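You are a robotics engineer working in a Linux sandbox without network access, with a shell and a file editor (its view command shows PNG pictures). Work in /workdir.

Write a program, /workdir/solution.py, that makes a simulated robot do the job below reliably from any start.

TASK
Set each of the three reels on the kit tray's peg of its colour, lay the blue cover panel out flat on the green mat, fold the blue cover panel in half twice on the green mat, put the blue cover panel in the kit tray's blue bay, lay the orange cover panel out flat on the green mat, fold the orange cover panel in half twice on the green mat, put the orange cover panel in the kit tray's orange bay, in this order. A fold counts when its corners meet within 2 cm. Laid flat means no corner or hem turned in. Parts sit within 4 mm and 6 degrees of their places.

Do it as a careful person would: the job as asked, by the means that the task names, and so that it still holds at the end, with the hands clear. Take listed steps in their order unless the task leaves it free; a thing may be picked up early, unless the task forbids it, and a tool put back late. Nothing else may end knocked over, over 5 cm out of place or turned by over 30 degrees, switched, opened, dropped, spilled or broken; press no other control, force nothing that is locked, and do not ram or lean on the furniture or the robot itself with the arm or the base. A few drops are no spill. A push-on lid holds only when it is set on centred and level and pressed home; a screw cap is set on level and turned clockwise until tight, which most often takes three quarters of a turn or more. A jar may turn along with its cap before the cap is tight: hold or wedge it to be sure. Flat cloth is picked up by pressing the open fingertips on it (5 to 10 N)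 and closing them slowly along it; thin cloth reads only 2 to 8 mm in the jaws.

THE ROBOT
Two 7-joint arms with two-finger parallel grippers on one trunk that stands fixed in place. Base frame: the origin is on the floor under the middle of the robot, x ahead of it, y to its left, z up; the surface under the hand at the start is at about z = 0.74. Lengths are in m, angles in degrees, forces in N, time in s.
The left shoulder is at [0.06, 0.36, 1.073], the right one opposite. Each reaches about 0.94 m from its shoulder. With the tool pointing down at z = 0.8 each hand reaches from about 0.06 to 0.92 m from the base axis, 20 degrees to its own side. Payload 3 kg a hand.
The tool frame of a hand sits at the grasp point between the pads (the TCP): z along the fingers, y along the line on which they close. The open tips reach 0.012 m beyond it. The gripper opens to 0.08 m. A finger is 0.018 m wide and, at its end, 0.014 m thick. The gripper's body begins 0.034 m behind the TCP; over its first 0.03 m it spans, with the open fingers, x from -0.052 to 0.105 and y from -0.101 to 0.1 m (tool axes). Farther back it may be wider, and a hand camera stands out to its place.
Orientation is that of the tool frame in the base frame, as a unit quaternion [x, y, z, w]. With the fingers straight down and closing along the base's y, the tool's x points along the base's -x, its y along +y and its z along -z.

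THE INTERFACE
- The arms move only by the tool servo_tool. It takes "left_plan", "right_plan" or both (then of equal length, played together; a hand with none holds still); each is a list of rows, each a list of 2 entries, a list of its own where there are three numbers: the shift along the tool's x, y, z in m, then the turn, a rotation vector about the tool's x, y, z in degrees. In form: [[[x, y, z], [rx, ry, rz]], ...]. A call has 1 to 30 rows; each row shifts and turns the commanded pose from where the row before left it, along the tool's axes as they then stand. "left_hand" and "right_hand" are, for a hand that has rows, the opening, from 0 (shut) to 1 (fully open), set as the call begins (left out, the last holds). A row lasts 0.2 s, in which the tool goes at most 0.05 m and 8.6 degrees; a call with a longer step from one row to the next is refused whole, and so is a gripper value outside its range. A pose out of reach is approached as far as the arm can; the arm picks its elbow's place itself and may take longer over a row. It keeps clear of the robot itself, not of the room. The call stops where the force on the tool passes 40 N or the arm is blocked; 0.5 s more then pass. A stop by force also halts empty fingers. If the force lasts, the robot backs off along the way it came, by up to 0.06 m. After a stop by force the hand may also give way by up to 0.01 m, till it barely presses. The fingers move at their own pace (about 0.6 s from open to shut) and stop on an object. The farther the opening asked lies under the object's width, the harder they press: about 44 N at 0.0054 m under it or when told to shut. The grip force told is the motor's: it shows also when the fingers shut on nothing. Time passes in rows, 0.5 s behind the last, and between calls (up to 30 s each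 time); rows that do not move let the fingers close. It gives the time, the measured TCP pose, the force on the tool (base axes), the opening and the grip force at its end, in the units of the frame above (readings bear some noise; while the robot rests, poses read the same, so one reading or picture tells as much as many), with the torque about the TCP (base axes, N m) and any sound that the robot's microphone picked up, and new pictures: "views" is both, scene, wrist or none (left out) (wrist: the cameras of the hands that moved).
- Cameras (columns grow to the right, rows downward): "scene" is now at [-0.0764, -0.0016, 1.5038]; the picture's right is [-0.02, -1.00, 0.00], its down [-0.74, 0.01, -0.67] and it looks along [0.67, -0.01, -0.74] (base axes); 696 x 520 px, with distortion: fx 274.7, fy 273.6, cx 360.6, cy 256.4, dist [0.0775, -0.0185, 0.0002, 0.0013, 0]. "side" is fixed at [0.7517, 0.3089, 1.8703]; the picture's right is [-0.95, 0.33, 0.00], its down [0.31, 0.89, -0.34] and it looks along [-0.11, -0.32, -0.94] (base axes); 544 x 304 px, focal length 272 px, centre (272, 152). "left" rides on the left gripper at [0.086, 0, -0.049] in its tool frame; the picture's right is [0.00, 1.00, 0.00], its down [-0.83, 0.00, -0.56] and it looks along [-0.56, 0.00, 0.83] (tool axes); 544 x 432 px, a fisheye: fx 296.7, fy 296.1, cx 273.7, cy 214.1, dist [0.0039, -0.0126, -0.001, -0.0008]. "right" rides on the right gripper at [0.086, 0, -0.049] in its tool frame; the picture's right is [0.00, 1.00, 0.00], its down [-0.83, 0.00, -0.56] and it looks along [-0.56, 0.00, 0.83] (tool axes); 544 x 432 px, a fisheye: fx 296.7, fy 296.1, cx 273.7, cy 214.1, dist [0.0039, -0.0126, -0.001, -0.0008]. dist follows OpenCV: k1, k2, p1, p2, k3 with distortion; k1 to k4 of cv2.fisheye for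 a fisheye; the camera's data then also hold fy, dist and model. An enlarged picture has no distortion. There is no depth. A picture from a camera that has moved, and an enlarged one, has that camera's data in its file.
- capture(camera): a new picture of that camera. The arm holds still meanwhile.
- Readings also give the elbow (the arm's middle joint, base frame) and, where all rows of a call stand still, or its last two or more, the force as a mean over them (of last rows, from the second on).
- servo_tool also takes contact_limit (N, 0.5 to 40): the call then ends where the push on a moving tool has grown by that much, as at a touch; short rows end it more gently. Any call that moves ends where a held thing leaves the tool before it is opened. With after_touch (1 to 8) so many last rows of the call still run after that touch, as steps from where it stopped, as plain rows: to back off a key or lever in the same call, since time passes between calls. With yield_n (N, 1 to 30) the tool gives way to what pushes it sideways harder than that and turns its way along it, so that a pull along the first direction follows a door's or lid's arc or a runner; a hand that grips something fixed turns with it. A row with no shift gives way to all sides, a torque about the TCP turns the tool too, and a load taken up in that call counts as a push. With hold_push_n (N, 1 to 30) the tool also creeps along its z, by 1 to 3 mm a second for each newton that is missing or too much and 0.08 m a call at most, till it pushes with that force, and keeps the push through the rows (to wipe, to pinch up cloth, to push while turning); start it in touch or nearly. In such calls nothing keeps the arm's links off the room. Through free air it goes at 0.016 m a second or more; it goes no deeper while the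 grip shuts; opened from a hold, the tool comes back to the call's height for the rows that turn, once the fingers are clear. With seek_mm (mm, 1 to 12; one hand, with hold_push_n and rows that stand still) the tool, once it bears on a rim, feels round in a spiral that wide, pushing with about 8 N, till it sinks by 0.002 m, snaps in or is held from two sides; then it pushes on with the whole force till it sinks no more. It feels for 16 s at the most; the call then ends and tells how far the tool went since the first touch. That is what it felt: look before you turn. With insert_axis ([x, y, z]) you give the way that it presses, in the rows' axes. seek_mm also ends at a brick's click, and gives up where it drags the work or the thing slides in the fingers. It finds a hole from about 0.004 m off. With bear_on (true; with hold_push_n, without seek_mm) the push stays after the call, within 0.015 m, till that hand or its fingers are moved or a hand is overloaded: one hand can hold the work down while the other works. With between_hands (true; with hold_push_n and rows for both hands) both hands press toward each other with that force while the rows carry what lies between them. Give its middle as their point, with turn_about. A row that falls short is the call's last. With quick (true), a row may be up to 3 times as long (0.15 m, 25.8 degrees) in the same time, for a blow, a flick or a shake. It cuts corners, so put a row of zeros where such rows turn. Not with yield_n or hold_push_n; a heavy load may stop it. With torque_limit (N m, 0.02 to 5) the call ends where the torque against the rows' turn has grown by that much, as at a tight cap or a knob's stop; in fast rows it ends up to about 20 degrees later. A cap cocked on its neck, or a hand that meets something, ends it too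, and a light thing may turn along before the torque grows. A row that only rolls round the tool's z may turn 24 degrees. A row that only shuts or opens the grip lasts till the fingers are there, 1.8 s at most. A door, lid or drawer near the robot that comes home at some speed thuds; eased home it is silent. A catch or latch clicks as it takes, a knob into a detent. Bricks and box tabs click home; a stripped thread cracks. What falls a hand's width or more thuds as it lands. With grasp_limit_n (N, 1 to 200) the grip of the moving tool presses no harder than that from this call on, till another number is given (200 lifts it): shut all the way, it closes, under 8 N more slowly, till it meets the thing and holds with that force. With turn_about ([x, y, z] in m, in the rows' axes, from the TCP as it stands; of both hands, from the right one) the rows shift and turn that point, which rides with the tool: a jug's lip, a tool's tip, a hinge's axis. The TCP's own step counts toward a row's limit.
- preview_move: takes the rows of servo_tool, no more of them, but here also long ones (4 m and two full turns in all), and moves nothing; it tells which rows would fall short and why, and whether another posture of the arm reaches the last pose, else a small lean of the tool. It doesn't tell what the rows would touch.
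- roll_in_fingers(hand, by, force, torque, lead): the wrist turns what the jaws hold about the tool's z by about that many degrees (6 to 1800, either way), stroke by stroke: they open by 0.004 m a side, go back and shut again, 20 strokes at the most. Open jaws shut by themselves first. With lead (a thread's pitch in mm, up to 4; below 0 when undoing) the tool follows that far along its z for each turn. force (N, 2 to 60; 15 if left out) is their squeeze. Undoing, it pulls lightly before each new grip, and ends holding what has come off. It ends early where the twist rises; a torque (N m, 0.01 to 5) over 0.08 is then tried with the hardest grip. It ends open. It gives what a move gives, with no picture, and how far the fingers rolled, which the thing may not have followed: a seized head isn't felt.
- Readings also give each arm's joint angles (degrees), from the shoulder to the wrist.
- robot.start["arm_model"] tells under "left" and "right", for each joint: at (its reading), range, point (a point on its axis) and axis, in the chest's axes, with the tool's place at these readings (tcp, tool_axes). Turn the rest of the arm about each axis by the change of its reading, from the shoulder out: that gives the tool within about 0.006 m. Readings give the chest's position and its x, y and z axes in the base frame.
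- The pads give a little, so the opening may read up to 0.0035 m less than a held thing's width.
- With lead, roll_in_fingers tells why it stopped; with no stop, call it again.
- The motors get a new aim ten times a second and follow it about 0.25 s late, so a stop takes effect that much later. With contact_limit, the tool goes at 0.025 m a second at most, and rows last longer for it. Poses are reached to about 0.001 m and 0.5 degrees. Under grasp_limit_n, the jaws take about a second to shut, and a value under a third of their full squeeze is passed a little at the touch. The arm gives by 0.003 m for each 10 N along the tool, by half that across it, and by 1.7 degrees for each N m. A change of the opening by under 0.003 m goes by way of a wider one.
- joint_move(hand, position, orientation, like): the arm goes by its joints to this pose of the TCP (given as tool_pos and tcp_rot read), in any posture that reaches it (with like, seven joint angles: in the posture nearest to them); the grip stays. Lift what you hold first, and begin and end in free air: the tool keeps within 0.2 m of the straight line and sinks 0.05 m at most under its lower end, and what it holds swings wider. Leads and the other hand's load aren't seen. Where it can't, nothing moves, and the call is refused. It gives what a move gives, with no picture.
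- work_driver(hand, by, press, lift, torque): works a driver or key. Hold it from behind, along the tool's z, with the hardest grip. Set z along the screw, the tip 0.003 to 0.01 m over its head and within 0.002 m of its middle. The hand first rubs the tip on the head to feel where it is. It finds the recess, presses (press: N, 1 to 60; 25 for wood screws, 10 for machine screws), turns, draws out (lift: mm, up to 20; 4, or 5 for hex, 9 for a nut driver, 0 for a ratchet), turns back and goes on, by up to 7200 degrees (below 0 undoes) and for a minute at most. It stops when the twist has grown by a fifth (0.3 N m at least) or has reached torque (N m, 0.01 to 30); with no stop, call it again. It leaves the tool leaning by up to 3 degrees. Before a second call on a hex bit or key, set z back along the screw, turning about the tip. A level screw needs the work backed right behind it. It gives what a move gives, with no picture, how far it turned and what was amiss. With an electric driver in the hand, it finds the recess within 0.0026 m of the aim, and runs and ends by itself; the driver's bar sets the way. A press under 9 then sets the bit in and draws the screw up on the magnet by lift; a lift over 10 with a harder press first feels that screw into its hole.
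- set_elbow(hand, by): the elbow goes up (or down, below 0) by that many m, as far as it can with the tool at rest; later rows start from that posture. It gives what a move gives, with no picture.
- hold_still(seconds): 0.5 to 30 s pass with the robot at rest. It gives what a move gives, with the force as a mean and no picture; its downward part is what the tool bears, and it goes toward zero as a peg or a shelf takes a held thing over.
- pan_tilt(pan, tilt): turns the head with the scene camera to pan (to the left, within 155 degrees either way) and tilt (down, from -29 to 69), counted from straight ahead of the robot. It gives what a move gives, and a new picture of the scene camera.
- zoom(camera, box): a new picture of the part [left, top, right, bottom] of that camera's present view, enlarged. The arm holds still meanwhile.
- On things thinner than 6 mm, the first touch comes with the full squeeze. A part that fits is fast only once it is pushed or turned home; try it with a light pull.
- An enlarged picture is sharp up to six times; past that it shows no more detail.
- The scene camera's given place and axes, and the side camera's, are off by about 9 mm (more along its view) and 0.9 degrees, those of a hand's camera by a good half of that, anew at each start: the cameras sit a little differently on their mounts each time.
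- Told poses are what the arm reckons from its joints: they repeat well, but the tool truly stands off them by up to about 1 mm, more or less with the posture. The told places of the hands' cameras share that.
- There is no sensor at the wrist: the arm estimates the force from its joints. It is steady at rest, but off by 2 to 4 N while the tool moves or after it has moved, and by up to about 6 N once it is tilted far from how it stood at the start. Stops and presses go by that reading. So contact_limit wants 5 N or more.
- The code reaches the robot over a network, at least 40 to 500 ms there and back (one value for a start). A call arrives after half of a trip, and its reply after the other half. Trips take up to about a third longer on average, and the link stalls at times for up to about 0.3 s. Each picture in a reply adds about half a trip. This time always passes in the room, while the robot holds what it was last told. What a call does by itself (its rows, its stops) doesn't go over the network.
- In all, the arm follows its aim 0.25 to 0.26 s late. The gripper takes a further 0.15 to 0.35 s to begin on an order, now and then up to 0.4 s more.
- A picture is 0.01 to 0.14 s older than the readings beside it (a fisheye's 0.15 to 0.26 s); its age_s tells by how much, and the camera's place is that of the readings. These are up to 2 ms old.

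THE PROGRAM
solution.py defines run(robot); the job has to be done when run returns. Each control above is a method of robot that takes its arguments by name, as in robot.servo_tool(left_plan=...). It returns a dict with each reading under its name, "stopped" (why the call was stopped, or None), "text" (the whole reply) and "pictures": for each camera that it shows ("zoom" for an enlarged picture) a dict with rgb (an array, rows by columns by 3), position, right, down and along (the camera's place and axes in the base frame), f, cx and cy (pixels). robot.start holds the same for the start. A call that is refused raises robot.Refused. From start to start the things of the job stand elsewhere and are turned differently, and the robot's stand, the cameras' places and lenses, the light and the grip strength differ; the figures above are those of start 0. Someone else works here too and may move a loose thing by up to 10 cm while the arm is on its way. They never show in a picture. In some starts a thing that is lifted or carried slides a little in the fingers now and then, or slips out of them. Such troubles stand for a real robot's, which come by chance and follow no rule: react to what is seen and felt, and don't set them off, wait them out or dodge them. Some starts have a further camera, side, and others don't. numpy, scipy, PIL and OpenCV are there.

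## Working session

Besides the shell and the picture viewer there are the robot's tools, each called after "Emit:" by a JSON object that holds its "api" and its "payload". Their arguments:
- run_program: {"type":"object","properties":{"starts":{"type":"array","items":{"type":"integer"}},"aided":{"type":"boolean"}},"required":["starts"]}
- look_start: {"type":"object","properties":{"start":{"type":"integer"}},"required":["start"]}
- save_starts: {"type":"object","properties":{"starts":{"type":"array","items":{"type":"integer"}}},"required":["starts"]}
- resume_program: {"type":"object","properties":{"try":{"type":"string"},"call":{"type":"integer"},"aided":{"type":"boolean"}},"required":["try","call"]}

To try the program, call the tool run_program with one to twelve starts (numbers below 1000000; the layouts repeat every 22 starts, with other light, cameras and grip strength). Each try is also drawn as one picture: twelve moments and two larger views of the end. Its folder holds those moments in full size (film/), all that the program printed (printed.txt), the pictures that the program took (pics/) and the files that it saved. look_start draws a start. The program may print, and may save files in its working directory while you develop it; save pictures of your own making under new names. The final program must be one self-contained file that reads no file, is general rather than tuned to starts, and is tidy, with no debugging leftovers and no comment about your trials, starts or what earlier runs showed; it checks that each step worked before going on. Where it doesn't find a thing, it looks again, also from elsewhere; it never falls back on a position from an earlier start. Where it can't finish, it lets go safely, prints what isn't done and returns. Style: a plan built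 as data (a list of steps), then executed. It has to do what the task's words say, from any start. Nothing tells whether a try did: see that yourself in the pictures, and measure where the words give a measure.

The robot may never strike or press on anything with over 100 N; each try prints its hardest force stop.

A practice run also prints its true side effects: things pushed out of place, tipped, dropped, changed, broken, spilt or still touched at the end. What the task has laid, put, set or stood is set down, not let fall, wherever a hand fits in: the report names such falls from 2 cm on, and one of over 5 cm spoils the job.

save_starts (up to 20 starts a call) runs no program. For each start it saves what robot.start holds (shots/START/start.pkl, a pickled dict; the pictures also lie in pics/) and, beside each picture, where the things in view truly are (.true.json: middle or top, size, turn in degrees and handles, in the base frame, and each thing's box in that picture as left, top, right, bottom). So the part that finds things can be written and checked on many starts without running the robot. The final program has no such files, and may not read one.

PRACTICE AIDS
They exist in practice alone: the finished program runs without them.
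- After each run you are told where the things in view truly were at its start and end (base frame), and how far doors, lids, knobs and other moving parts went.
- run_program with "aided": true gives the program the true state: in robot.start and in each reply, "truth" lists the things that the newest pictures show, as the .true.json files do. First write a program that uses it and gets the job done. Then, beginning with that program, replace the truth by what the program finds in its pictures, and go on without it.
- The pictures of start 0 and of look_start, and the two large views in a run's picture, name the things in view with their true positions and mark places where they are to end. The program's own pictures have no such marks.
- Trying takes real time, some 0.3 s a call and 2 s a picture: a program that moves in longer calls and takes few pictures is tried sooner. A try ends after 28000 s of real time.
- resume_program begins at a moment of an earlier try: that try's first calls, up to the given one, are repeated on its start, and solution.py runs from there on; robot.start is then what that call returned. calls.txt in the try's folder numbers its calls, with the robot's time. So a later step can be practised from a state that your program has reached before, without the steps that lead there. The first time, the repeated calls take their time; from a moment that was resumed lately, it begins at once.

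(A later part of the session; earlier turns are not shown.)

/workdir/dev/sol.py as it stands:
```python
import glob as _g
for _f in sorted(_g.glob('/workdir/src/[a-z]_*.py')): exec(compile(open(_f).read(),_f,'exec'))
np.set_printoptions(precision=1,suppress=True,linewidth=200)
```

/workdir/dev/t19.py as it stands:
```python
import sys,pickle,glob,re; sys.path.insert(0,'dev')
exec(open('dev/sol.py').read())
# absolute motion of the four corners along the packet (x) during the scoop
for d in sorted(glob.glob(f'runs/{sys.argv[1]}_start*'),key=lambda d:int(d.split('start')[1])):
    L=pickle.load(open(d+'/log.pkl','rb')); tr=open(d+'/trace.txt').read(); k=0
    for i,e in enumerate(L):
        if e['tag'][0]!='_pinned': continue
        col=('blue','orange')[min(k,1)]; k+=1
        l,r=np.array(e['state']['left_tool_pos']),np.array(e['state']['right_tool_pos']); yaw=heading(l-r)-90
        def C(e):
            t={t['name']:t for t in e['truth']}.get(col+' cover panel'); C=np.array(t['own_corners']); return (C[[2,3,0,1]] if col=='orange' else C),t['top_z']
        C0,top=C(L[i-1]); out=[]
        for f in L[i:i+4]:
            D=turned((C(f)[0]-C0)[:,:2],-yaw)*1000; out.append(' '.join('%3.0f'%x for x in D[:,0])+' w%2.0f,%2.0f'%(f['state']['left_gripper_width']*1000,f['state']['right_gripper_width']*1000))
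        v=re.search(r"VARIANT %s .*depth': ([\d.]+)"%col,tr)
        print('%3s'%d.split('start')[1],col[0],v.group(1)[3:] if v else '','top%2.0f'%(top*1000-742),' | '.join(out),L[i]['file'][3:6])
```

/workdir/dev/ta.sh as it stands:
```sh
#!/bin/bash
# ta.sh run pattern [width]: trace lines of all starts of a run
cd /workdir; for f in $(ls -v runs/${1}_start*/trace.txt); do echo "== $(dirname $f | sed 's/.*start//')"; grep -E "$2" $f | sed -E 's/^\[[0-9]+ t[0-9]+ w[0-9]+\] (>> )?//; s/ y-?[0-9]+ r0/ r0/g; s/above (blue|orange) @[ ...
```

Emit:
{"api": "run_program", "payload": {"starts": [0,2,4,5,6,7,9,10,12,13,16,19], "aided": true}}

```text
start 0: the program ran to its end; ended at 683 s after 341 calls; force stops 0; side effects: none; picture: runs/078_start0/film.png
truly, at the start (base frame, m): kit tray middle [0.657, -0.388, 0.775], turned 120.0 degrees; orange thread reel middle [0.601, -0.057, 0.767], turned 143.0 degrees; blue thread reel middle [0.888, -0.082, 0.765], turned -56.0 degrees; elastic reel middle [0.875, 0.017, 0.757], turned 139.0 degrees; blue cover panel middle [0.517, 0.331, 0.74], its own corners [[0.384, 0.517, 0.737], [0.377, 0.177, 0.711], [0.642, 0.15, 0.742], [0.664, 0.491, 0.741]], 100% lying open; green mat top [0.59, 0.015, 0.742], turned -90.0 degrees; kit tray's blue bay top [0.757, -0.331, 0.744], turned 120.0 degrees; orange cover panel middle [0.797, 0.333, 0.741], its own corners [[0.959, 0.171, 0.74], [0.925, 0.51, 0.74], [0.644, 0.49, 0.743], [0.678, 0.152, 0.742]], 100% lying open; kit tray's orange bay top [0.557, -0.446, 0.744], turned 120.0 degrees
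truly, at the end (base frame, m): kit tray middle [0.657, -0.378, 0.775], turned 120.0 degrees; orange thread reel middle [0.618, -0.31, 0.791], turned 143.0 degrees; blue thread reel middle [0.695, -0.446, 0.791], turned -49.0 degrees; elastic reel middle [0.657, -0.378, 0.783], turned 140.0 degrees; blue cover panel middle [0.753, -0.327, 0.748], its own corners [[0.651, -0.289, 0.751], [0.653, -0.298, 0.746], [0.658, -0.282, 0.745], [0.667, -0.282, 0.744]], 27% lying open; green mat top [0.59, 0.015, 0.742], turned -90.0 degrees; kit tray's blue bay top [0.757, -0.321, 0.744], turned 120.0 degrees; orange cover panel middle [0.558, -0.433, 0.749], its own corners [[0.65, -0.487, 0.745], [0.636, -0.484, 0.744], [0.658, -0.471, 0.75], [0.656, -0.474, 0.747]], 26% lying open; kit tray's orange bay top [0.556, -0.435, 0.744], turned 120.0 degrees

start 2: the program ran to its end; ended at 725 s after 383 calls; force stops 3, the hardest at 40 N; side effects: none; picture: runs/078_start2/film.png
truly, at the start (base frame, m): kit tray middle [0.556, -0.322, 0.775], turned 68.0 degrees; orange thread reel middle [0.707, -0.012, 0.765], turned -157.0 degrees; blue thread reel middle [0.518, 0.053, 0.767], turned -137.0 degrees; elastic reel middle [0.524, -0.054, 0.759], turned 80.0 degrees; blue cover panel middle [0.36, 0.404, 0.739], its own corners [[0.219, 0.562, 0.695], [0.236, 0.224, 0.735], [0.516, 0.25, 0.744], [0.473, 0.589, 0.741]], 100% lying open; green mat top [0.44, 0.065, 0.742], turned -90.0 degrees; kit tray's blue bay top [0.663, -0.365, 0.744], turned 68.0 degrees; orange cover panel middle [0.611, 0.384, 0.741], its own corners [[0.788, 0.239, 0.74], [0.721, 0.573, 0.74], [0.443, 0.525, 0.742], [0.511, 0.191, 0.742]], 100% lying open; kit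 tray's orange bay top [0.449, -0.279, 0.744], turned 68.0 degrees
truly, at the end (base frame, m): kit tray middle [0.576, -0.319, 0.775], turned 81.0 degrees; orange thread reel middle [0.588, -0.242, 0.791], turned -149.0 degrees; blue thread reel middle [0.563, -0.396, 0.791], turned -128.0 degrees; elastic reel middle [0.576, -0.319, 0.783], turned 98.0 degrees; blue cover panel middle [0.688, -0.335, 0.748], its own corners [[0.633, -0.242, 0.747], [0.632, -0.249, 0.746], [0.63, -0.244, 0.744], [0.645, -0.247, 0.744]], 26% lying open; green mat top [0.44, 0.065, 0.742], turned -90.0 degrees; kit tray's blue bay top [0.69, -0.337, 0.744], turned 81.0 degrees; orange cover panel middle [0.356, 0.043, 0.742], its own corners [[0.499, -0.051, 0.742], [0.49, -0.044, 0.742], [0.235, -0.019, 0.71], [0.227, -0.025, 0.725]], 50% lying open; kit tray's orange bay top [0.462, -0.3, 0.744], turned 81.0 degrees
fold the orange panel in half again: the left hand fell short of [  0.439   0.119   0.838 -90.    -13.      5.   ]

start 4: the program ran to its end; ended at 633 s after 367 calls; force stops 1, the hardest at 40 N; side effects: none; picture: runs/078_start4/film.png
truly, at the start (base frame, m): kit tray middle [0.611, -0.382, 0.775], turned 113.0 degrees; orange thread reel middle [0.543, -0.133, 0.767], turned -99.0 degrees; blue thread reel middle [0.846, 0.064, 0.765], turned -121.0 degrees; elastic reel middle [0.831, -0.036, 0.757], turned 49.0 degrees; blue cover panel middle [0.405, 0.334, 0.739], its own corners [[0.269, 0.498, 0.696], [0.283, 0.159, 0.721], [0.555, 0.174, 0.742], [0.525, 0.514, 0.742]], 99% lying open; green mat top [0.49, 0.015, 0.742], turned -90.0 degrees; kit tray's blue bay top [0.717, -0.337, 0.744], turned 113.0 degrees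; orange cover panel middle [0.693, 0.365, 0.741], its own corners [[0.784, 0.154, 0.74], [0.878, 0.482, 0.74], [0.609, 0.567, 0.741], [0.516, 0.24, 0.741]], 100% lying open; kit tray's orange bay top [0.504, -0.427, 0.744], turned 113.0 degrees
truly, at the end (base frame, m): kit tray middle [0.614, -0.383, 0.775], turned 114.0 degrees; orange thread reel middle [0.582, -0.312, 0.791], turned -100.0 degrees; blue thread reel middle [0.645, -0.454, 0.791], turned -125.0 degrees; elastic reel middle [0.614, -0.383, 0.783], turned 51.0 degrees; blue cover panel middle [0.722, -0.341, 0.749], its own corners [[0.64, -0.283, 0.757], [0.618, -0.306, 0.751], [0.632, -0.294, 0.744], [0.641, -0.309, 0.744]], 28% lying open; green mat top [0.49, 0.015, 0.742], turned -90.0 degrees; kit tray's blue bay top [0.719, -0.336, 0.744], turned 114.0 degrees; orange cover panel middle [0.512, -0.429, 0.747], its own corners [[0.606, -0.481, 0.744], [0.592, -0.477, 0.744], [0.607, -0.477, 0.751], [0.605, -0.478, 0.747]], 27% lying open; kit tray's orange bay top [0.508, -0.429, 0.744], turned 114.0 degrees
truly, parts that move: top grey cabinet drawer slides from 0 (shut) to 315 (open) mm: 0 at the start, 0 to 0 on the way, 0 at the end
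fold the blue panel in half: the fingers did not get hold of the cloth

start 5: the program ran to its end; ended at 627 s after 379 calls; force stops 1, the hardest at 40 N; side effects: none; picture: runs/078_start5/film.png
truly, at the start (base frame, m): kit tray middle [0.591, -0.384, 0.775], turned 96.0 degrees; orange thread reel middle [0.84, -0.034, 0.765], turned -39.0 degrees; blue thread reel middle [0.811, -0.141, 0.765], turned -64.0 degrees; elastic reel middle [0.573, -0.107, 0.759], turned 40.0 degrees; blue cover panel middle [0.472, 0.314, 0.74], its own corners [[0.322, 0.482, 0.723], [0.337, 0.142, 0.737], [0.618, 0.15, 0.744], [0.598, 0.491, 0.741]], 100% lying open; green mat top [0.54, -0.035, 0.742], turned -90.0 degrees; kit tray's blue bay top [0.706, -0.372, 0.744], turned 96.0 degrees; orange cover panel middle [0.741, 0.312, 0.741], its own corners [[0.843, 0.107, 0.74], [0.92, 0.439, 0.74], [0.647, 0.51, 0.741], [0.57, 0.178, 0.741]], 100% lying open; kit tray's orange bay top [0.476, -0.396, 0.744], turned 96.0 degrees
truly, at the end (base frame, m): kit tray middle [0.589, -0.387, 0.775], turned 96.0 degrees; orange thread reel middle [0.581, -0.309, 0.791], turned -41.0 degrees; blue thread reel middle [0.598, -0.463, 0.791], turned -59.0 degrees; elastic reel middle [0.589, -0.386, 0.783], turned 36.0 degrees; blue cover panel middle [0.711, -0.385, 0.749], its own corners [[0.623, -0.309, 0.748], [0.626, -0.321, 0.746], [0.629, -0.327, 0.745], [0.639, -0.327, 0.744]], 26% lying open; green mat top [0.54, -0.035, 0.742], turned -90.0 degrees; kit tray's blue bay top [0.704, -0.374, 0.744], turned 96.0 degrees; orange cover panel middle [0.47, -0.407, 0.75], its own corners [[0.532, -0.497, 0.745], [0.473, -0.49, 0.744], [0.554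, -0.456, 0.759], [0.543, -0.478, 0.755]], 27% lying open; kit tray's orange bay top [0.474, -0.4, 0.744], turned 96.0 degrees

start 6: the program ran to its end; ended at 615 s after 361 calls; force stops 0; side effects: none; picture: runs/078_start6/film.png
truly, at the start (base frame, m): kit tray middle [0.602, -0.413, 0.775], turned -95.0 degrees; orange thread reel middle [0.634, -0.15, 0.765], turned 151.0 degrees; blue thread reel middle [0.659, -0.08, 0.765], turned -173.0 degrees; elastic reel middle [0.727, 0.016, 0.757], turned 134.0 degrees; blue cover panel middle [0.361, 0.309, 0.739], its own corners [[0.219, 0.458, 0.688], [0.246, 0.123, 0.738], [0.524, 0.163, 0.74], [0.465, 0.499, 0.741]], 100% lying open; green mat top [0.44, -0.035, 0.742], turned -90.0 degrees; kit tray's blue bay top [0.487, -0.403, 0.744], turned -95.0 degrees; orange cover panel middle [0.625, 0.292, 0.741], its own corners [[0.743, 0.096, 0.74], [0.793, 0.433, 0.74], [0.515, 0.482, 0.741], [0.466, 0.145, 0.742]], 100% lying open; kit tray's orange bay top [0.717, -0.423, 0.744], turned -95.0 degrees
truly, at the end (base frame, m): kit tray middle [0.602, -0.413, 0.775], turned -95.0 degrees; orange thread reel middle [0.596, -0.491, 0.791], turned 157.0 degrees; blue thread reel middle [0.609, -0.336, 0.791], turned -168.0 degrees; elastic reel middle [0.603, -0.414, 0.783], turned 132.0 degrees; blue cover panel middle [0.485, -0.402, 0.747], its own corners [[0.542, -0.499, 0.749], [0.54, -0.494, 0.748], [0.543, -0.489, 0.745], [0.539, -0.48, 0.744]], 26% lying open; green mat top [0.44, -0.035, 0.742], turned -90.0 degrees; kit tray's blue bay top [0.487, -0.403, 0.744], turned -95.0 degrees; orange cover panel middle [0.712, -0.419, 0.747], its own corners [[0.643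, -0.332, 0.744], [0.656, -0.335, 0.744], [0.656, -0.336, 0.751], [0.655, -0.333, 0.747]], 26% lying open; kit tray's orange bay top [0.718, -0.423, 0.744], turned -95.0 degrees
truly, parts that move: top grey cabinet drawer slides from 0 (shut) to 315 (open) mm: 0 at the start, 0 to 0 on the way, 0 at the end
set reel 2 of 3 on its peg: a move was stopped in row 12 (right hand): the held thing left the tool; the commanded pose is now the measured one

start 7: the program ran to its end; ended at 749 s after 368 calls; force stops 1, the hardest at 40 N; side effects: none; picture: runs/078_start7/film.png
truly, at the start (base frame, m): kit tray middle [0.491, -0.407, 0.775], turned 106.0 degrees; orange thread reel middle [0.509, -0.159, 0.767], turned 70.0 degrees; blue thread reel middle [0.547, -0.031, 0.767], turned -47.0 degrees; elastic reel middle [0.657, -0.113, 0.757], turned 174.0 degrees; blue cover panel middle [0.362, 0.304, 0.74], its own corners [[0.224, 0.468, 0.702], [0.232, 0.128, 0.732], [0.512, 0.144, 0.743], [0.482, 0.484, 0.741]], 100% lying open; green mat top [0.44, -0.035, 0.742], turned -90.0 degrees; kit tray's blue bay top [0.602, -0.376, 0.744], turned 106.0 degrees; orange cover panel middle [0.615, 0.27, 0.741], its own corners [[0.791, 0.124, 0.74], [0.726, 0.459, 0.74], [0.448, 0.412, 0.742], [0.513, 0.078, 0.742]], 100% lying open; kit tray's orange bay top [0.38, -0.438, 0.744], turned 106.0 degrees
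truly, at the end (base frame, m): kit tray middle [0.493, -0.408, 0.775], turned 106.0 degrees; orange thread reel middle [0.471, -0.333, 0.791], turned 76.0 degrees; blue thread reel middle [0.513, -0.483, 0.791], turned -50.0 degrees; elastic reel middle [0.492, -0.408, 0.783], turned 168.0 degrees; blue cover panel middle [0.598, -0.381, 0.748], its own corners [[0.508, -0.314, 0.746], [0.513, -0.318, 0.745], [0.52, -0.316, 0.745], [0.518, -0.324, 0.744]], 25% lying open; green mat top [0.44, -0.035, 0.742], turned -90.0 degrees; kit tray's blue bay top [0.604, -0.377, 0.744], turned 106.0 degrees; orange cover panel middle [0.388, -0.44, 0.748], its own corners [[0.484, -0.484, 0.745], [0.465, -0.483, 0.744], [0.449, -0.526, 0.751], [0.465, -0.512, 0.757]], 29% lying open; kit tray's orange bay top [0.381, -0.439, 0.744], turned 106.0 degrees
put the blue panel in its bay: a move was stopped in row 2 (left hand): the arm was blocked (arm near the other arm); the commanded pose is now the measured one

start 9: the program ran to its end; ended at 568 s after 280 calls; force stops 2, the hardest at 40 N; side effects: none; picture: runs/078_start9/film.png
truly, at the start (base frame, m): kit tray middle [0.647, -0.317, 0.776], turned -132.0 degrees; orange thread reel middle [0.7, 0.163, 0.765], turned 152.0 degrees; blue thread reel middle [0.532, 0.018, 0.767], turned -61.0 degrees; elastic reel middle [0.765, 0.017, 0.757], turned 91.0 degrees; blue cover panel middle [0.421, 0.371, 0.74], its own corners [[0.292, 0.561, 0.74], [0.277, 0.222, 0.71], [0.54, 0.187, 0.744], [0.571, 0.527, 0.741]], 100% lying open; green mat top [0.49, 0.015, 0.742], turned -90.0 degrees; kit tray's blue bay top [0.561, -0.239, 0.746], turned -132.0 degrees; orange cover panel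 middle [0.69, 0.361, 0.741], its own corners [[0.771, 0.148, 0.74], [0.878, 0.472, 0.74], [0.612, 0.566, 0.741], [0.51, 0.24, 0.741]], 100% lying open; kit tray's orange bay top [0.732, -0.394, 0.745], turned -132.0 degrees
truly, at the end (base frame, m): kit tray middle [0.574, -0.379, 0.775], turned 93.0 degrees; orange thread reel middle [0.569, -0.301, 0.791], turned 21.0 degrees; blue thread reel middle [0.577, -0.456, 0.791], turned 158.0 degrees; elastic reel middle [0.573, -0.378, 0.783], turned -39.0 degrees; blue cover panel middle [0.684, -0.378, 0.747], its own corners [[0.615, -0.283, 0.745], [0.619, -0.29, 0.744], [0.605, -0.325, 0.745], [0.604, -0.317, 0.744]], 28% lying open; green mat top [0.49, 0.015, 0.742], turned -90.0 degrees; kit tray's blue bay top [0.689, -0.372, 0.744], turned 93.0 degrees; orange cover panel middle [0.482, 0.002, 0.743], its own corners [[0.619, -0.097, 0.743], [0.619, 0.172, 0.742], [0.338, 0.165, 0.743], [0.371, -0.158, 0.742]], 98% lying open; kit tray's orange bay top [0.458, -0.385, 0.744], turned 93.0 degrees
truly, parts that move: top grey cabinet drawer slides from 0 (shut) to 315 (open) mm: 0 at the start, 0 to 0 on the way, 0 at the end
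lay the orange panel out flat on the mat: the orange panel does not lie open
lay the orange panel out flat on the mat: the orange panel does not lie open

start 10: the program ran to its end; ended at 729 s after 399 calls; force stops 0; side effects: none; picture: runs/078_start10/film.png
truly, at the start (base frame, m): kit tray middle [0.695, -0.374, 0.776], turned 92.0 degrees; orange thread reel middle [0.848, -0.078, 0.765], turned 99.0 degrees; blue thread reel middle [0.784, -0.01, 0.765], turned 16.0 degrees; elastic reel middle [0.612, -0.151, 0.759], turned 82.0 degrees; blue cover panel middle [0.507, 0.22, 0.739], its own corners [[0.377, 0.388, 0.7], [0.382, 0.048, 0.718], [0.653, 0.057, 0.742], [0.631, 0.397, 0.742]], 99% lying open; green mat top [0.59, -0.085, 0.742], turned -90.0 degrees; kit tray's blue bay top [0.81, -0.371, 0.745], turned 92.0 degrees; orange cover panel middle [0.757, 0.22, 0.741], its own corners [[0.924, 0.063, 0.74], [0.88, 0.401, 0.74], [0.599, 0.373, 0.743], [0.643, 0.035, 0.742]], 100% lying open; kit tray's orange bay top [0.579, -0.377, 0.745], turned 92.0 degrees
truly, at the end (base frame, m): kit tray middle [0.694, -0.379, 0.776], turned 93.0 degrees; orange thread reel middle [0.689, -0.301, 0.793], turned 117.0 degrees; blue thread reel middle [0.697, -0.456, 0.791], turned 18.0 degrees; elastic reel middle [0.694, -0.379, 0.784], turned -98.0 degrees; blue cover panel middle [0.81, -0.381, 0.749], its own corners [[0.733, -0.299, 0.749], [0.734, -0.308, 0.747], [0.726, -0.325, 0.747], [0.729, -0.327, 0.746]], 27% lying open; green mat top [0.59, -0.085, 0.742], turned -90.0 degrees; kit tray's blue bay top [0.809, -0.372, 0.745], turned 93.0 degrees; orange cover panel middle [0.584, -0.387, 0.749], its own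 corners [[0.664, -0.463, 0.745], [0.657, -0.451, 0.745], [0.649, -0.467, 0.754], [0.646, -0.467, 0.749]], 26% lying open; kit tray's orange bay top [0.578, -0.385, 0.745], turned 93.0 degrees
set reel 1 of 3 on its peg: the jaws missed the black reel

start 12: the program ran to its end; ended at 632 s after 373 calls; force stops 0; side effects: none; picture: runs/078_start12/film.png
truly, at the start (base frame, m): kit tray middle [0.639, -0.469, 0.775], turned -97.0 degrees; orange thread reel middle [0.749, -0.094, 0.765], turned 39.0 degrees; blue thread reel middle [0.598, -0.12, 0.767], turned 58.0 degrees; elastic reel middle [0.492, -0.195, 0.759], turned -102.0 degrees; blue cover panel middle [0.434, 0.261, 0.741], its own corners [[0.291, 0.44, 0.74], [0.288, 0.098, 0.738], [0.569, 0.088, 0.743], [0.572, 0.429, 0.74]], 100% lying open; green mat top [0.49, -0.085, 0.742], turned -90.0 degrees; kit tray's blue bay top [0.524, -0.455, 0.744], turned -97.0 degrees; orange cover panel middle [0.663, 0.282, 0.741], its own corners [[0.784, 0.087, 0.74], [0.828, 0.425, 0.74], [0.55, 0.47, 0.741], [0.506, 0.132, 0.741]], 100% lying open; kit tray's orange bay top [0.753, -0.483, 0.744], turned -97.0 degrees
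truly, at the end (base frame, m): kit tray middle [0.51, -0.397, 0.776], turned 89.0 degrees; orange thread reel middle [0.512, -0.319, 0.793], turned -135.0 degrees; blue thread reel middle [0.508, -0.475, 0.791], turned -117.0 degrees; elastic reel middle [0.509, -0.397, 0.784], turned 85.0 degrees; blue cover panel middle [0.619, -0.424, 0.757], its own corners [[0.567, -0.318, 0.749], [0.546, -0.402, 0.747], [0.544, -0.39, 0.745], [0.622, -0.335, 0.746]], 26% lying open; green mat top [0.49, -0.085, 0.742], turned -90.0 degrees; kit tray's blue bay top [0.625, -0.399, 0.745], turned 89.0 degrees; orange cover panel middle [0.4, -0.402, 0.749], its own corners [[0.472, -0.484, 0.745], [0.457, -0.481, 0.745], [0.46, -0.49, 0.752], [0.45, -0.491, 0.748]], 26% lying open; kit tray's orange bay top [0.394, -0.394, 0.745], turned 89.0 degrees
lay the orange panel out flat on the mat: the fingers did not get hold of the cloth
put the tray back: the hand met something at the tray's wall
put the tray back: the hand met something at the tray's wall

start 13: the program ran to its end; ended at 612 s after 345 calls; force stops 1, the hardest at 40 N; side effects: none; picture: runs/078_start13/film.png
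truly, at the start (base frame, m): kit tray middle [0.541, -0.359, 0.775], turned -80.0 degrees; orange thread reel middle [0.708, 0.066, 0.765], turned 81.0 degrees; blue thread reel middle [0.58, -0.104, 0.767], turned 163.0 degrees; elastic reel middle [0.497, -0.058, 0.759], turned 34.0 degrees; blue cover panel middle [0.406, 0.372, 0.739], its own corners [[0.278, 0.549, 0.709], [0.282, 0.209, 0.705], [0.541, 0.199, 0.744], [0.542, 0.541, 0.741]], 100% lying open; green mat top [0.49, 0.015, 0.742], turned -90.0 degrees; kit tray's blue bay top [0.428, -0.379, 0.744], turned -80.0 degrees; orange cover panel middle [0.696, 0.285, 0.741], its own corners [[0.87, 0.136, 0.74], [0.81, 0.472, 0.74], [0.531, 0.43, 0.743], [0.592, 0.096, 0.742]], 100% lying open; kit tray's orange bay top [0.655, -0.339, 0.744], turned -80.0 degrees
truly, at the end (base frame, m): kit tray middle [0.537, -0.357, 0.775], turned -82.0 degrees; orange thread reel middle [0.549, -0.435, 0.791], turned 87.0 degrees; blue thread reel middle [0.525, -0.281, 0.791], turned 160.0 degrees; elastic reel middle [0.537, -0.358, 0.783], turned 143.0 degrees; blue cover panel middle [0.422, -0.36, 0.757], its own corners [[0.502, -0.447, 0.744], [0.489, -0.39, 0.744], [0.466, -0.37, 0.744], [0.487, -0.435, 0.744]], 26% lying open; green mat top [0.49, 0.015, 0.742], turned -90.0 degrees; kit tray's blue bay top [0.423, -0.374, 0.744], turned -82.0 degrees; orange cover panel middle [0.647, -0.333, 0.748], its own corners [[0.555, -0.279, 0.744], [0.579, -0.274, 0.744], [0.582, -0.245, 0.75], [0.579, -0.249, 0.745]], 29% lying open; kit tray's orange bay top [0.651, -0.34, 0.744], turned -82.0 degrees

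start 16: the program ran to its end; ended at 727 s after 377 calls; force stops 0; side effects: none; picture: runs/078_start16/film.png
truly, at the start (base frame, m): kit tray middle [0.586, -0.357, 0.775], turned -98.0 degrees; orange thread reel middle [0.76, -0.068, 0.765], turned 114.0 degrees; blue thread reel middle [0.618, -0.146, 0.767], turned -35.0 degrees; elastic reel middle [0.561, 0.019, 0.759], turned -138.0 degrees; blue cover panel middle [0.42, 0.382, 0.74], its own corners [[0.272, 0.552, 0.722], [0.284, 0.211, 0.736], [0.565, 0.217, 0.74], [0.548, 0.558, 0.741]], 100% lying open; green mat top [0.49, 0.015, 0.742], turned -90.0 degrees; kit tray's blue bay top [0.472, -0.34, 0.744], turned -98.0 degrees; orange cover panel middle [0.637, 0.272, 0.741], its own corners [[0.771, 0.086, 0.74], [0.792, 0.427, 0.74], [0.511, 0.452, 0.742], [0.491, 0.112, 0.742]], 100% lying open; kit tray's orange bay top [0.7, -0.374, 0.744], turned -98.0 degrees
truly, at the end (base frame, m): kit tray middle [0.582, -0.352, 0.775], turned -95.0 degrees; orange thread reel middle [0.574, -0.431, 0.791], turned 116.0 degrees; blue thread reel middle [0.59, -0.275, 0.791], turned -34.0 degrees; elastic reel middle [0.583, -0.353, 0.783], turned -137.0 degrees; blue cover panel middle [0.467, -0.335, 0.748], its own corners [[0.521, -0.437, 0.751], [0.523, -0.427, 0.748], [0.527, -0.415, 0.745], [0.524, -0.414, 0.744]], 26% lying open; green mat top [0.49, 0.015, 0.742], turned -90.0 degrees; kit tray's blue bay top [0.467, -0.342, 0.744], turned -95.0 degrees; orange cover panel middle [0.666, -0.404, 0.758], its own corners [[0.629, -0.402, 0.746], [0.629, -0.33, 0.745], [0.615, -0.3, 0.756], [0.59, -0.414, 0.767]], 25% lying open; kit tray's orange bay top [0.697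, -0.363, 0.744], turned -95.0 degrees
truly, parts that move: top grey cabinet drawer slides from 0 (shut) to 315 (open) mm: 0 at the start, 0 to 0 on the way, 0 at the end

start 19: the program ran to its end; ended at 706 s after 416 calls; force stops 1, the hardest at 40 N; side effects: none; picture: runs/078_start19/film.png
truly, at the start (base frame, m): kit tray middle [0.617, -0.355, 0.776], turned 16.0 degrees; orange thread reel middle [0.778, -0.089, 0.765], turned 7.0 degrees; blue thread reel middle [0.846, -0.058, 0.765], turned 23.0 degrees; elastic reel middle [0.588, -0.005, 0.759], turned 12.0 degrees; blue cover panel middle [0.473, 0.31, 0.74], its own corners [[0.321, 0.467, 0.709], [0.349, 0.13, 0.738], [0.629, 0.156, 0.743], [0.587, 0.495, 0.74]], 100% lying open; green mat top [0.54, -0.035, 0.742], turned -90.0 degrees; kit tray's blue bay top [0.648, -0.466, 0.745], turned 16.0 degrees; orange cover panel middle [0.703, 0.349, 0.741], its own corners [[0.872, 0.194, 0.74], [0.823, 0.532, 0.74], [0.543, 0.499, 0.742], [0.592, 0.162, 0.743]], 100% lying open; kit tray's orange bay top [0.586, -0.244, 0.746], turned 16.0 degrees
truly, at the end (base frame, m): kit tray middle [0.619, -0.356, 0.776], turned 16.0 degrees; orange thread reel middle [0.694, -0.335, 0.792], turned 1.0 degrees; blue thread reel middle [0.544, -0.377, 0.792], turned 18.0 degrees; elastic reel middle [0.618, -0.356, 0.784], turned 14.0 degrees; blue cover panel middle [0.65, -0.467, 0.749], its own corners [[0.711, -0.391, 0.758], [0.699, -0.379, 0.747], [0.708, -0.381, 0.746], [0.715, -0.389, 0.745]], 26% lying open; green mat top [0.54, -0.035, 0.742], turned -90.0 degrees; kit tray's blue bay top [0.65, -0.467, 0.745], turned 16.0 degrees; orange cover panel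 middle [0.587, -0.248, 0.751], its own corners [[0.53, -0.341, 0.746], [0.528, -0.328, 0.746], [0.528, -0.334, 0.753], [0.523, -0.331, 0.748]], 26% lying open; kit tray's orange bay top [0.588, -0.245, 0.746], turned 16.0 degrees
truly, parts that move: top grey cabinet drawer slides from 0 (shut) to 315 (open) mm: 0 at the start, 0 to 0 on the way, 0 at the end
set reel 1 of 3 on its peg: the jaws missed the black reel
lay the orange panel out flat on the mat: the fingers did not get hold of the cloth
```

```bash
cd /workdir; python dev/t17.py 078; python dev/t19.py 078 | cut -d'|' -f1,3,4 | cut -c1-14,38-; dev/ta.sh 078 'False|== dry|TROUBLE|STOP (pinch|sink|fold|take|lift|shift)|fold1' 120 | tr '\n' ';' | sed 's/;== \([0-9]\)/\n== \1/g; s/fold1 //g'
```

```text
  0 b   0,  2| -19, -6| -25,  1| M26    3,  6| -16, -4| -24,  1| M27    1,  9| -14, -6| -23, -0| M26    3,  9|  -9, -3| -17,  2| M21 depth:.036,end:.012
  0 o   3, -5|  11,  5|  -7, 12| M20    0, -3|  12,  9| -10, 12| M23   -3, -1| -13, -9| -24,  4| M25   -3, -1| -15,-10| -26, -1| M27 depth:.041,end:.007
  2 b  -1,  4|   5,  8|  -5, 10| M13   -0,  7|   2, 11|  -7, 14| M16   -1,  6|  -3,  2| -19,  3| M19    0,  7|   3,  3| -13,  3| M15 depth:.041,end:.012
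  4 b  24,  4|   8, -9|   1,  7| M25   31, 10|  15, -6|   7, 12| M32   31, 13|  15,  6|  12, 23| M34   30, 12|  13,  6|  10, 24| M33 depth:.036,end:.012
  4 o   3, -4|  16,  6|  -6, 12| M23    2, -1|  15, 12|  -8, 14| M23   -2,  2|  -1, -1| -14,  7| M16   -2, -1|  -3, -3| -14,  5| M17 depth:.041,end:.007
  5 b   1,  6|  -6,  5| -15,  8| M17    3,  8|  -4,  8| -17,  8| M20   -1, 17|  -1, 20| -14, 22| M27   -1, 13|  -4, 19| -14, 20| M25 depth:.041,end:.012
  5 o   2,-18| -13,-17| -42,-12| M46    1,-15| -13,-14| -44,-13| M48  -15,-18| -28,-36| -87,-21| M91  -14,-20| -28,-38| -85,-24| M89 depth:.036,end:.007
  6 b  -1,  2|  -5,  2| -16,  4| M17   -3,  3|  -5,  4| -15,  8| M19   -2,  6|   1,  9|  -8, 18| M20   -3,  5|  -1,  8|  -5, 17| M18 depth:.036,end:.012
  6 o   3, -7|   8, -3| -12,  3| M21    7, -0|  13,  5|  -9,  5| M22    1, -2|  13, -4|  -2, -1| M16    1, -3|  13, -3|   0, -1| M15 depth:.041,end:.007
  7 b  -1,  4| -15, -2| -23,  2| M23   -1,  4| -13,  5| -18, 10| M20   -3,  5| -11,  3|  -1, 11| M12   -5,  4| -11,  5|  -7, 11| M13 depth:.041,end:.012
  7 o   4, -4|  16,  4|  -2, 11| M19   22,  5|  41, 24|  21, 28| M47   22, 11|  43, 31|  25, 36| M53   21,  9|  46, 31|  28, 37| M56 depth:.036,end:.007
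  9 b   0,  3|   3,  8|  -5, 12| M14    2,  7|   5, 14|  -3, 17| M18   -2,  8|  11, 40|  12, 32| M42   -3,  7|  12, 41|  13, 33| M43 depth:.036,end:.012
 10 b  -1,  3|   5,  6|  -6,  9| M12    2,  8|   6, 11|  -5, 13| M14    2, 10|   6, 23|   5, 30| M30    1,  9|   9, 25|   7, 30| M31 depth:.041,end:.012
 10 o   3, -5|  11,  1|  -6,  5| M19    1, -1|  15,  9|  -3, 13| M19   -3, -0|  15,  2|   5, 18| M29   -1, -1|  15,  2|   6, 19| M28 depth:.036,end:.007
 12 b   0,  4|   1,  6|  -8,  9| M14    3,  4|   2,  6|  -9,  7| M14   15, 83|  15, 69| -59, 11| M103   20, 85|  21, 73| -56, 16| M103 depth:.036,end:.012
 12 o   4, -1|   9,  2| -11,  8| M21    4,  0|   9,  7| -13,  9| M22   -8, -0|  13,  1|  -3,  7| M21  -10, -1|  12,  6|  -3,  9| M23 depth:.041,end:.007
 13 b  -2,  3|   3,  9|  -7, 11| M14   -1,  8|   2, 17|  -9, 14| M18   -5, 58| -27, 78| -13, 12| M82   -3, 59| -25, 80| -12, 13| M84 depth:.041,end:.012
 13 o   2, -4|  17,  4|   1, 13| M21   19,  6|  39, 22|  20, 25| M45    7,  8|  36, 34|  11, 35| M49    1,  3|  29, 29|   3, 29| M42 depth:.036,end:.007
 16 b   1,  4|   1,  9|  -8, 11| M17    2,  7|   1, 11|  -9, 15| M19   -1, 10|   1, 23|  -4, 28| M29   -1, 10|   2, 21|  -3, 25| M26 depth:.036,end:.012
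 16 o   3, -5|  11,  7| -10, 13| M22    7, -0|  15, 15| -11, 17| M25   18,123|  -2,113| -23, 39| M125   17,120|  -2,111| -25, 35| M121 depth:.041,end:.007
 19 b  18,  2|   2, -7|  -0, -7| M21   23,  9|   6, -2|   3, -3| M27   15,  9|  10,  1|   1, -3| M21   15,  8|  10, -0|   1, -4| M20 depth:.041,end:.012
 19 o  -0, -3|   4, -1| -16,  4| M21    1,  0|  11,  6| -13,  6| M24   -3, -4|   9,  0|  -2,  3| M13   -4, -4|   8,  0|  -5,  1| M13 depth:.036,end:.007
  0 b 36 top20 |  -1   1  -0   0 w11,12 |   4   7   7   5 w 3, 2 182
  0 o 41 top20 |  -3  -7  -0   0 w12,11 |   2  -1   4   0 w 2, 4 300
  2 b 41 top23 |  -1   0  -1   0 w12,13 |   1   2  -2   0 w11,11 261
  4 b 36 top24 |  -4  -0  -1   0 w11,10 |  -7   0   0  -0 w 7, 3 195
  4 o 41 top20 |  -1  -2  -1   1 w12,12 |   1   0   1   1 w 8, 9 325
  5 b 41 top21 |   8   5   3   0 w11,24 |   6   8   8   4 w 3, 4 184
  5 o 36 top20 |   1  -1  -0   0 w 9,11 |   3   1   2   0 w 3, 7 338
  6 b 36 top27 |  -1  -2  -1   0 w10,12 |   0  -2   0   1 w 3, 3 181
  6 o 41 top19 |  -4   1   1   2 w12,10 |  -1   3   4   2 w 9, 3 308
  7 b 41 top21 |  -4  -2  -2   0 w12, 9 |  -4  -4  -2   2 w 6, 3 200
  7 o 36 top20 | -13  -1  -0   0 w12,12 | -17   0   8   7 w 8, 2 327
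  9 b 36 top19 |  -2  -1  -0   0 w12, 9 |  -3  -1  -0   0 w 9, 2 191
 10 b 41 top23 |  -1  -0  -0   0 w11,13 |  -2   2  -0   0 w 4, 4 214
 10 o 36 top21 |  -0  -2   4   2 w12,10 |   1  -2   5   4 w11, 3 356
 12 b 36 top20 |  -2   1  -0   0 w10,12 |   1   4   2   0 w 4, 8 163
 12 o 41 top19 |   1   0   1   1 w25,11 |   4   4   5   3 w 3, 6 325
 13 b 41 top18 |  -2  -2  -2   0 w12,13 |   2   3   2   1 w10,11 152
 13 o 36 top20 | -10  -1  -1   0 w13,12 | -15   2   7   6 w11, 2 281
 16 b 36 top19 |   2   3   2   2 w12,12 |   3   4   3   3 w10, 3 170
 16 o 41 top19 |  -2   1   2   0 w24,12 |   1   4   5   1 w 8, 9 312
 19 b 41 top22 |  -1   2  -1   0 w12, 8 |   1   6   5   4 w 3, 5 189
 19 o 36 top20 |  -3  -2   2   0 w11, 9 |  -2  -1   6   2 w 3, 2 363
== 0;near -6,-2 far -7,4 ang -0.6 top15;near -7,4 far -8,6 ang -6.7 top13
== 2;open 1.0 -221,497,-47 -204,159,-7 76,185,2 33,524,-1 top2;== dry1 0.035 True elbow-wall 0.19 elbowz 1.23;== dry2 0.035 True elbow-wall 0.11 elbowz 1.18;open 1.0 -221,497,-47 -204,159,-7 76,185,2 33,524,-1 top2;== dry1 0.05 True elbow-wall 0.20 elbowz 1.23;== dry2 0.05 True elbow-wall 0.12 elbowz 1.17;open 1.0 -221,497,-47 -204,159,-7 76,185,2 33,524,-1 top2;== dry1 0.02 True elbow-wall 0.19 elbowz 1.24;== dry2 0.02 True elbow-wall 0.11 elbowz 1.19;STOP pinch row 1 (left hand): the force on the tool passed its limit at 40 N (th l:-132,-6,16 r0.39 F-0 w2.0 r:121,1,15 ;near -7,-2 far -6,3 ang -0.6 top15;STOP sink row 2 (left hand): the force on the tool passed its limit at 40 N (th l:-149,-6,15 r0.38 F6 w38.6 r:104,1,15 r;STOP sink row 4 (left hand): the force on the tool passed its limit at 40 N (th l:-149,-6,15 r0.38 F27 w38.2 r:103,1,15 ;near -7,3 far -9,4 ang -6.5 top13;fold_again TROUBLE the left hand fell short of [  0.439   0.119   0.838 -90.    -13.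      5.   ] l:-27,57,114 r0.43 F0 w;== fold the orange panel in half again False elbow-wall 0.12 elbowz 1.27
== 4;STOP shift_tray row 2 (right hand): the force on the tool passed its limit at 40 N (t r:-104,-382,24 r0.33 F-0 w3.0;pinch TROUBLE the fingers did not get hold of the cloth l:-125,-8,15 r0.47 F8 w2.0 r:126,-2,14 r0.67 F6 w0.0;fold_once TROUBLE the fingers did not get hold of the cloth l:-125,-8,15 r0.47 F8 w2.0 r:126,-2,14 r0.67 F6 w0.0;near -2,-1 far -5,12 ang -3.1 top16;near -8,3 far -9,5 ang -6.7 top14
== 5;near -6,-2 far -6,3 ang -0.8 top15;near -23,23 far -25,4 ang -3.9 top16
== 6;mount_reel TROUBLE a move was stopped in row 12 (right hand): the held thing left the tool; the commanded pose is now th;near -5,-2 far -5,4 ang -1.0 top16;near -10,8 far -12,5 ang -6.3 top17
== 7;near -7,-2 far -6,3 ang -0.8 top15;press TROUBLE a move was stopped in row 2 (left hand): the arm was blocked (arm near the other arm); the commanded pose ;press TROUBLE a move was stopped in row 2 (left hand): the arm was blocked (arm near the other arm); the commanded pose ;scoop TROUBLE a move was stopped in row 2 (left hand): the arm was blocked (arm near the other arm); the commanded pose ;stow TROUBLE a move was stopped in row 2 (left hand): the arm was blocked (arm near the other arm); the commanded pose i;near -6,1 far -8,5 ang -6.5 top13
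== 9;near -6,-2 far -7,3 ang -0.6 top15;== lay the orange panel out flat on the mat False elbow-wall 0.24 elbowz 1.11
== 10;take_reel TROUBLE the jaws missed the black reel r:22,-66,29 r0.59 F0 w0.0;mount_reel TROUBLE the jaws missed the black reel r:22,-66,29 r0.59 F0 w0.0;near -6,-3 far -6,5 ang -1.4 top15;near -6,2 far -8,5 ang -6.7 top12
== 12;near -8,-2 far -6,3 ang -0.8 top15;peel TROUBLE the fingers did not get hold of the cloth r:2,256,15 r0.68 F-0 w0.0;draw_onto_mat TROUBLE the fingers did not get hold of the cloth r:2,256,15 r0.68 F-0 w0.0;near -7,3 far -9,5 ang -6.7 top12;shift_tray TROUBLE the hand met something at the tray's wall r:182,-441,36 r0.63 F2 w20.1;shift_tray TROUBLE the hand met something at the tray's wall r:183,-440,36 r0.63 F1 w20.1;== put the tray back False elbow-wall 0.28 elbowz 1.26
== 13;near -7,-2 far -6,4 ang -1.0 top15;near -8,3 far -8,9 ang -7.2 top13;STOP shift_tray row 27 (right hand): the force on the tool passed its limit at 40 N ( r:182,-373,31 r0.61 F-2 w15.5
== 16;near -7,-1 far -7,4 ang -1.0 top15;near -9,4 far -8,7 ang -6.7 top15
== 19;take_reel TROUBLE the jaws missed the black reel r:47,30,29 r0.63 F0 w0.0;mount_reel TROUBLE the jaws missed the black reel r:47,30,29 r0.63 F0 w0.0;near -3,-4 far 7,0 ang -0.4 top16;peel TROUBLE the fingers did not get hold of the cloth r:2,257,16 r0.75 F1 w0.0;draw_onto_mat TROUBLE the fingers did not get hold of the cloth r:2,257,16 r0.75 F1 w0.0;near -9,4 far -10,5 ang -6.7 top14;
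```

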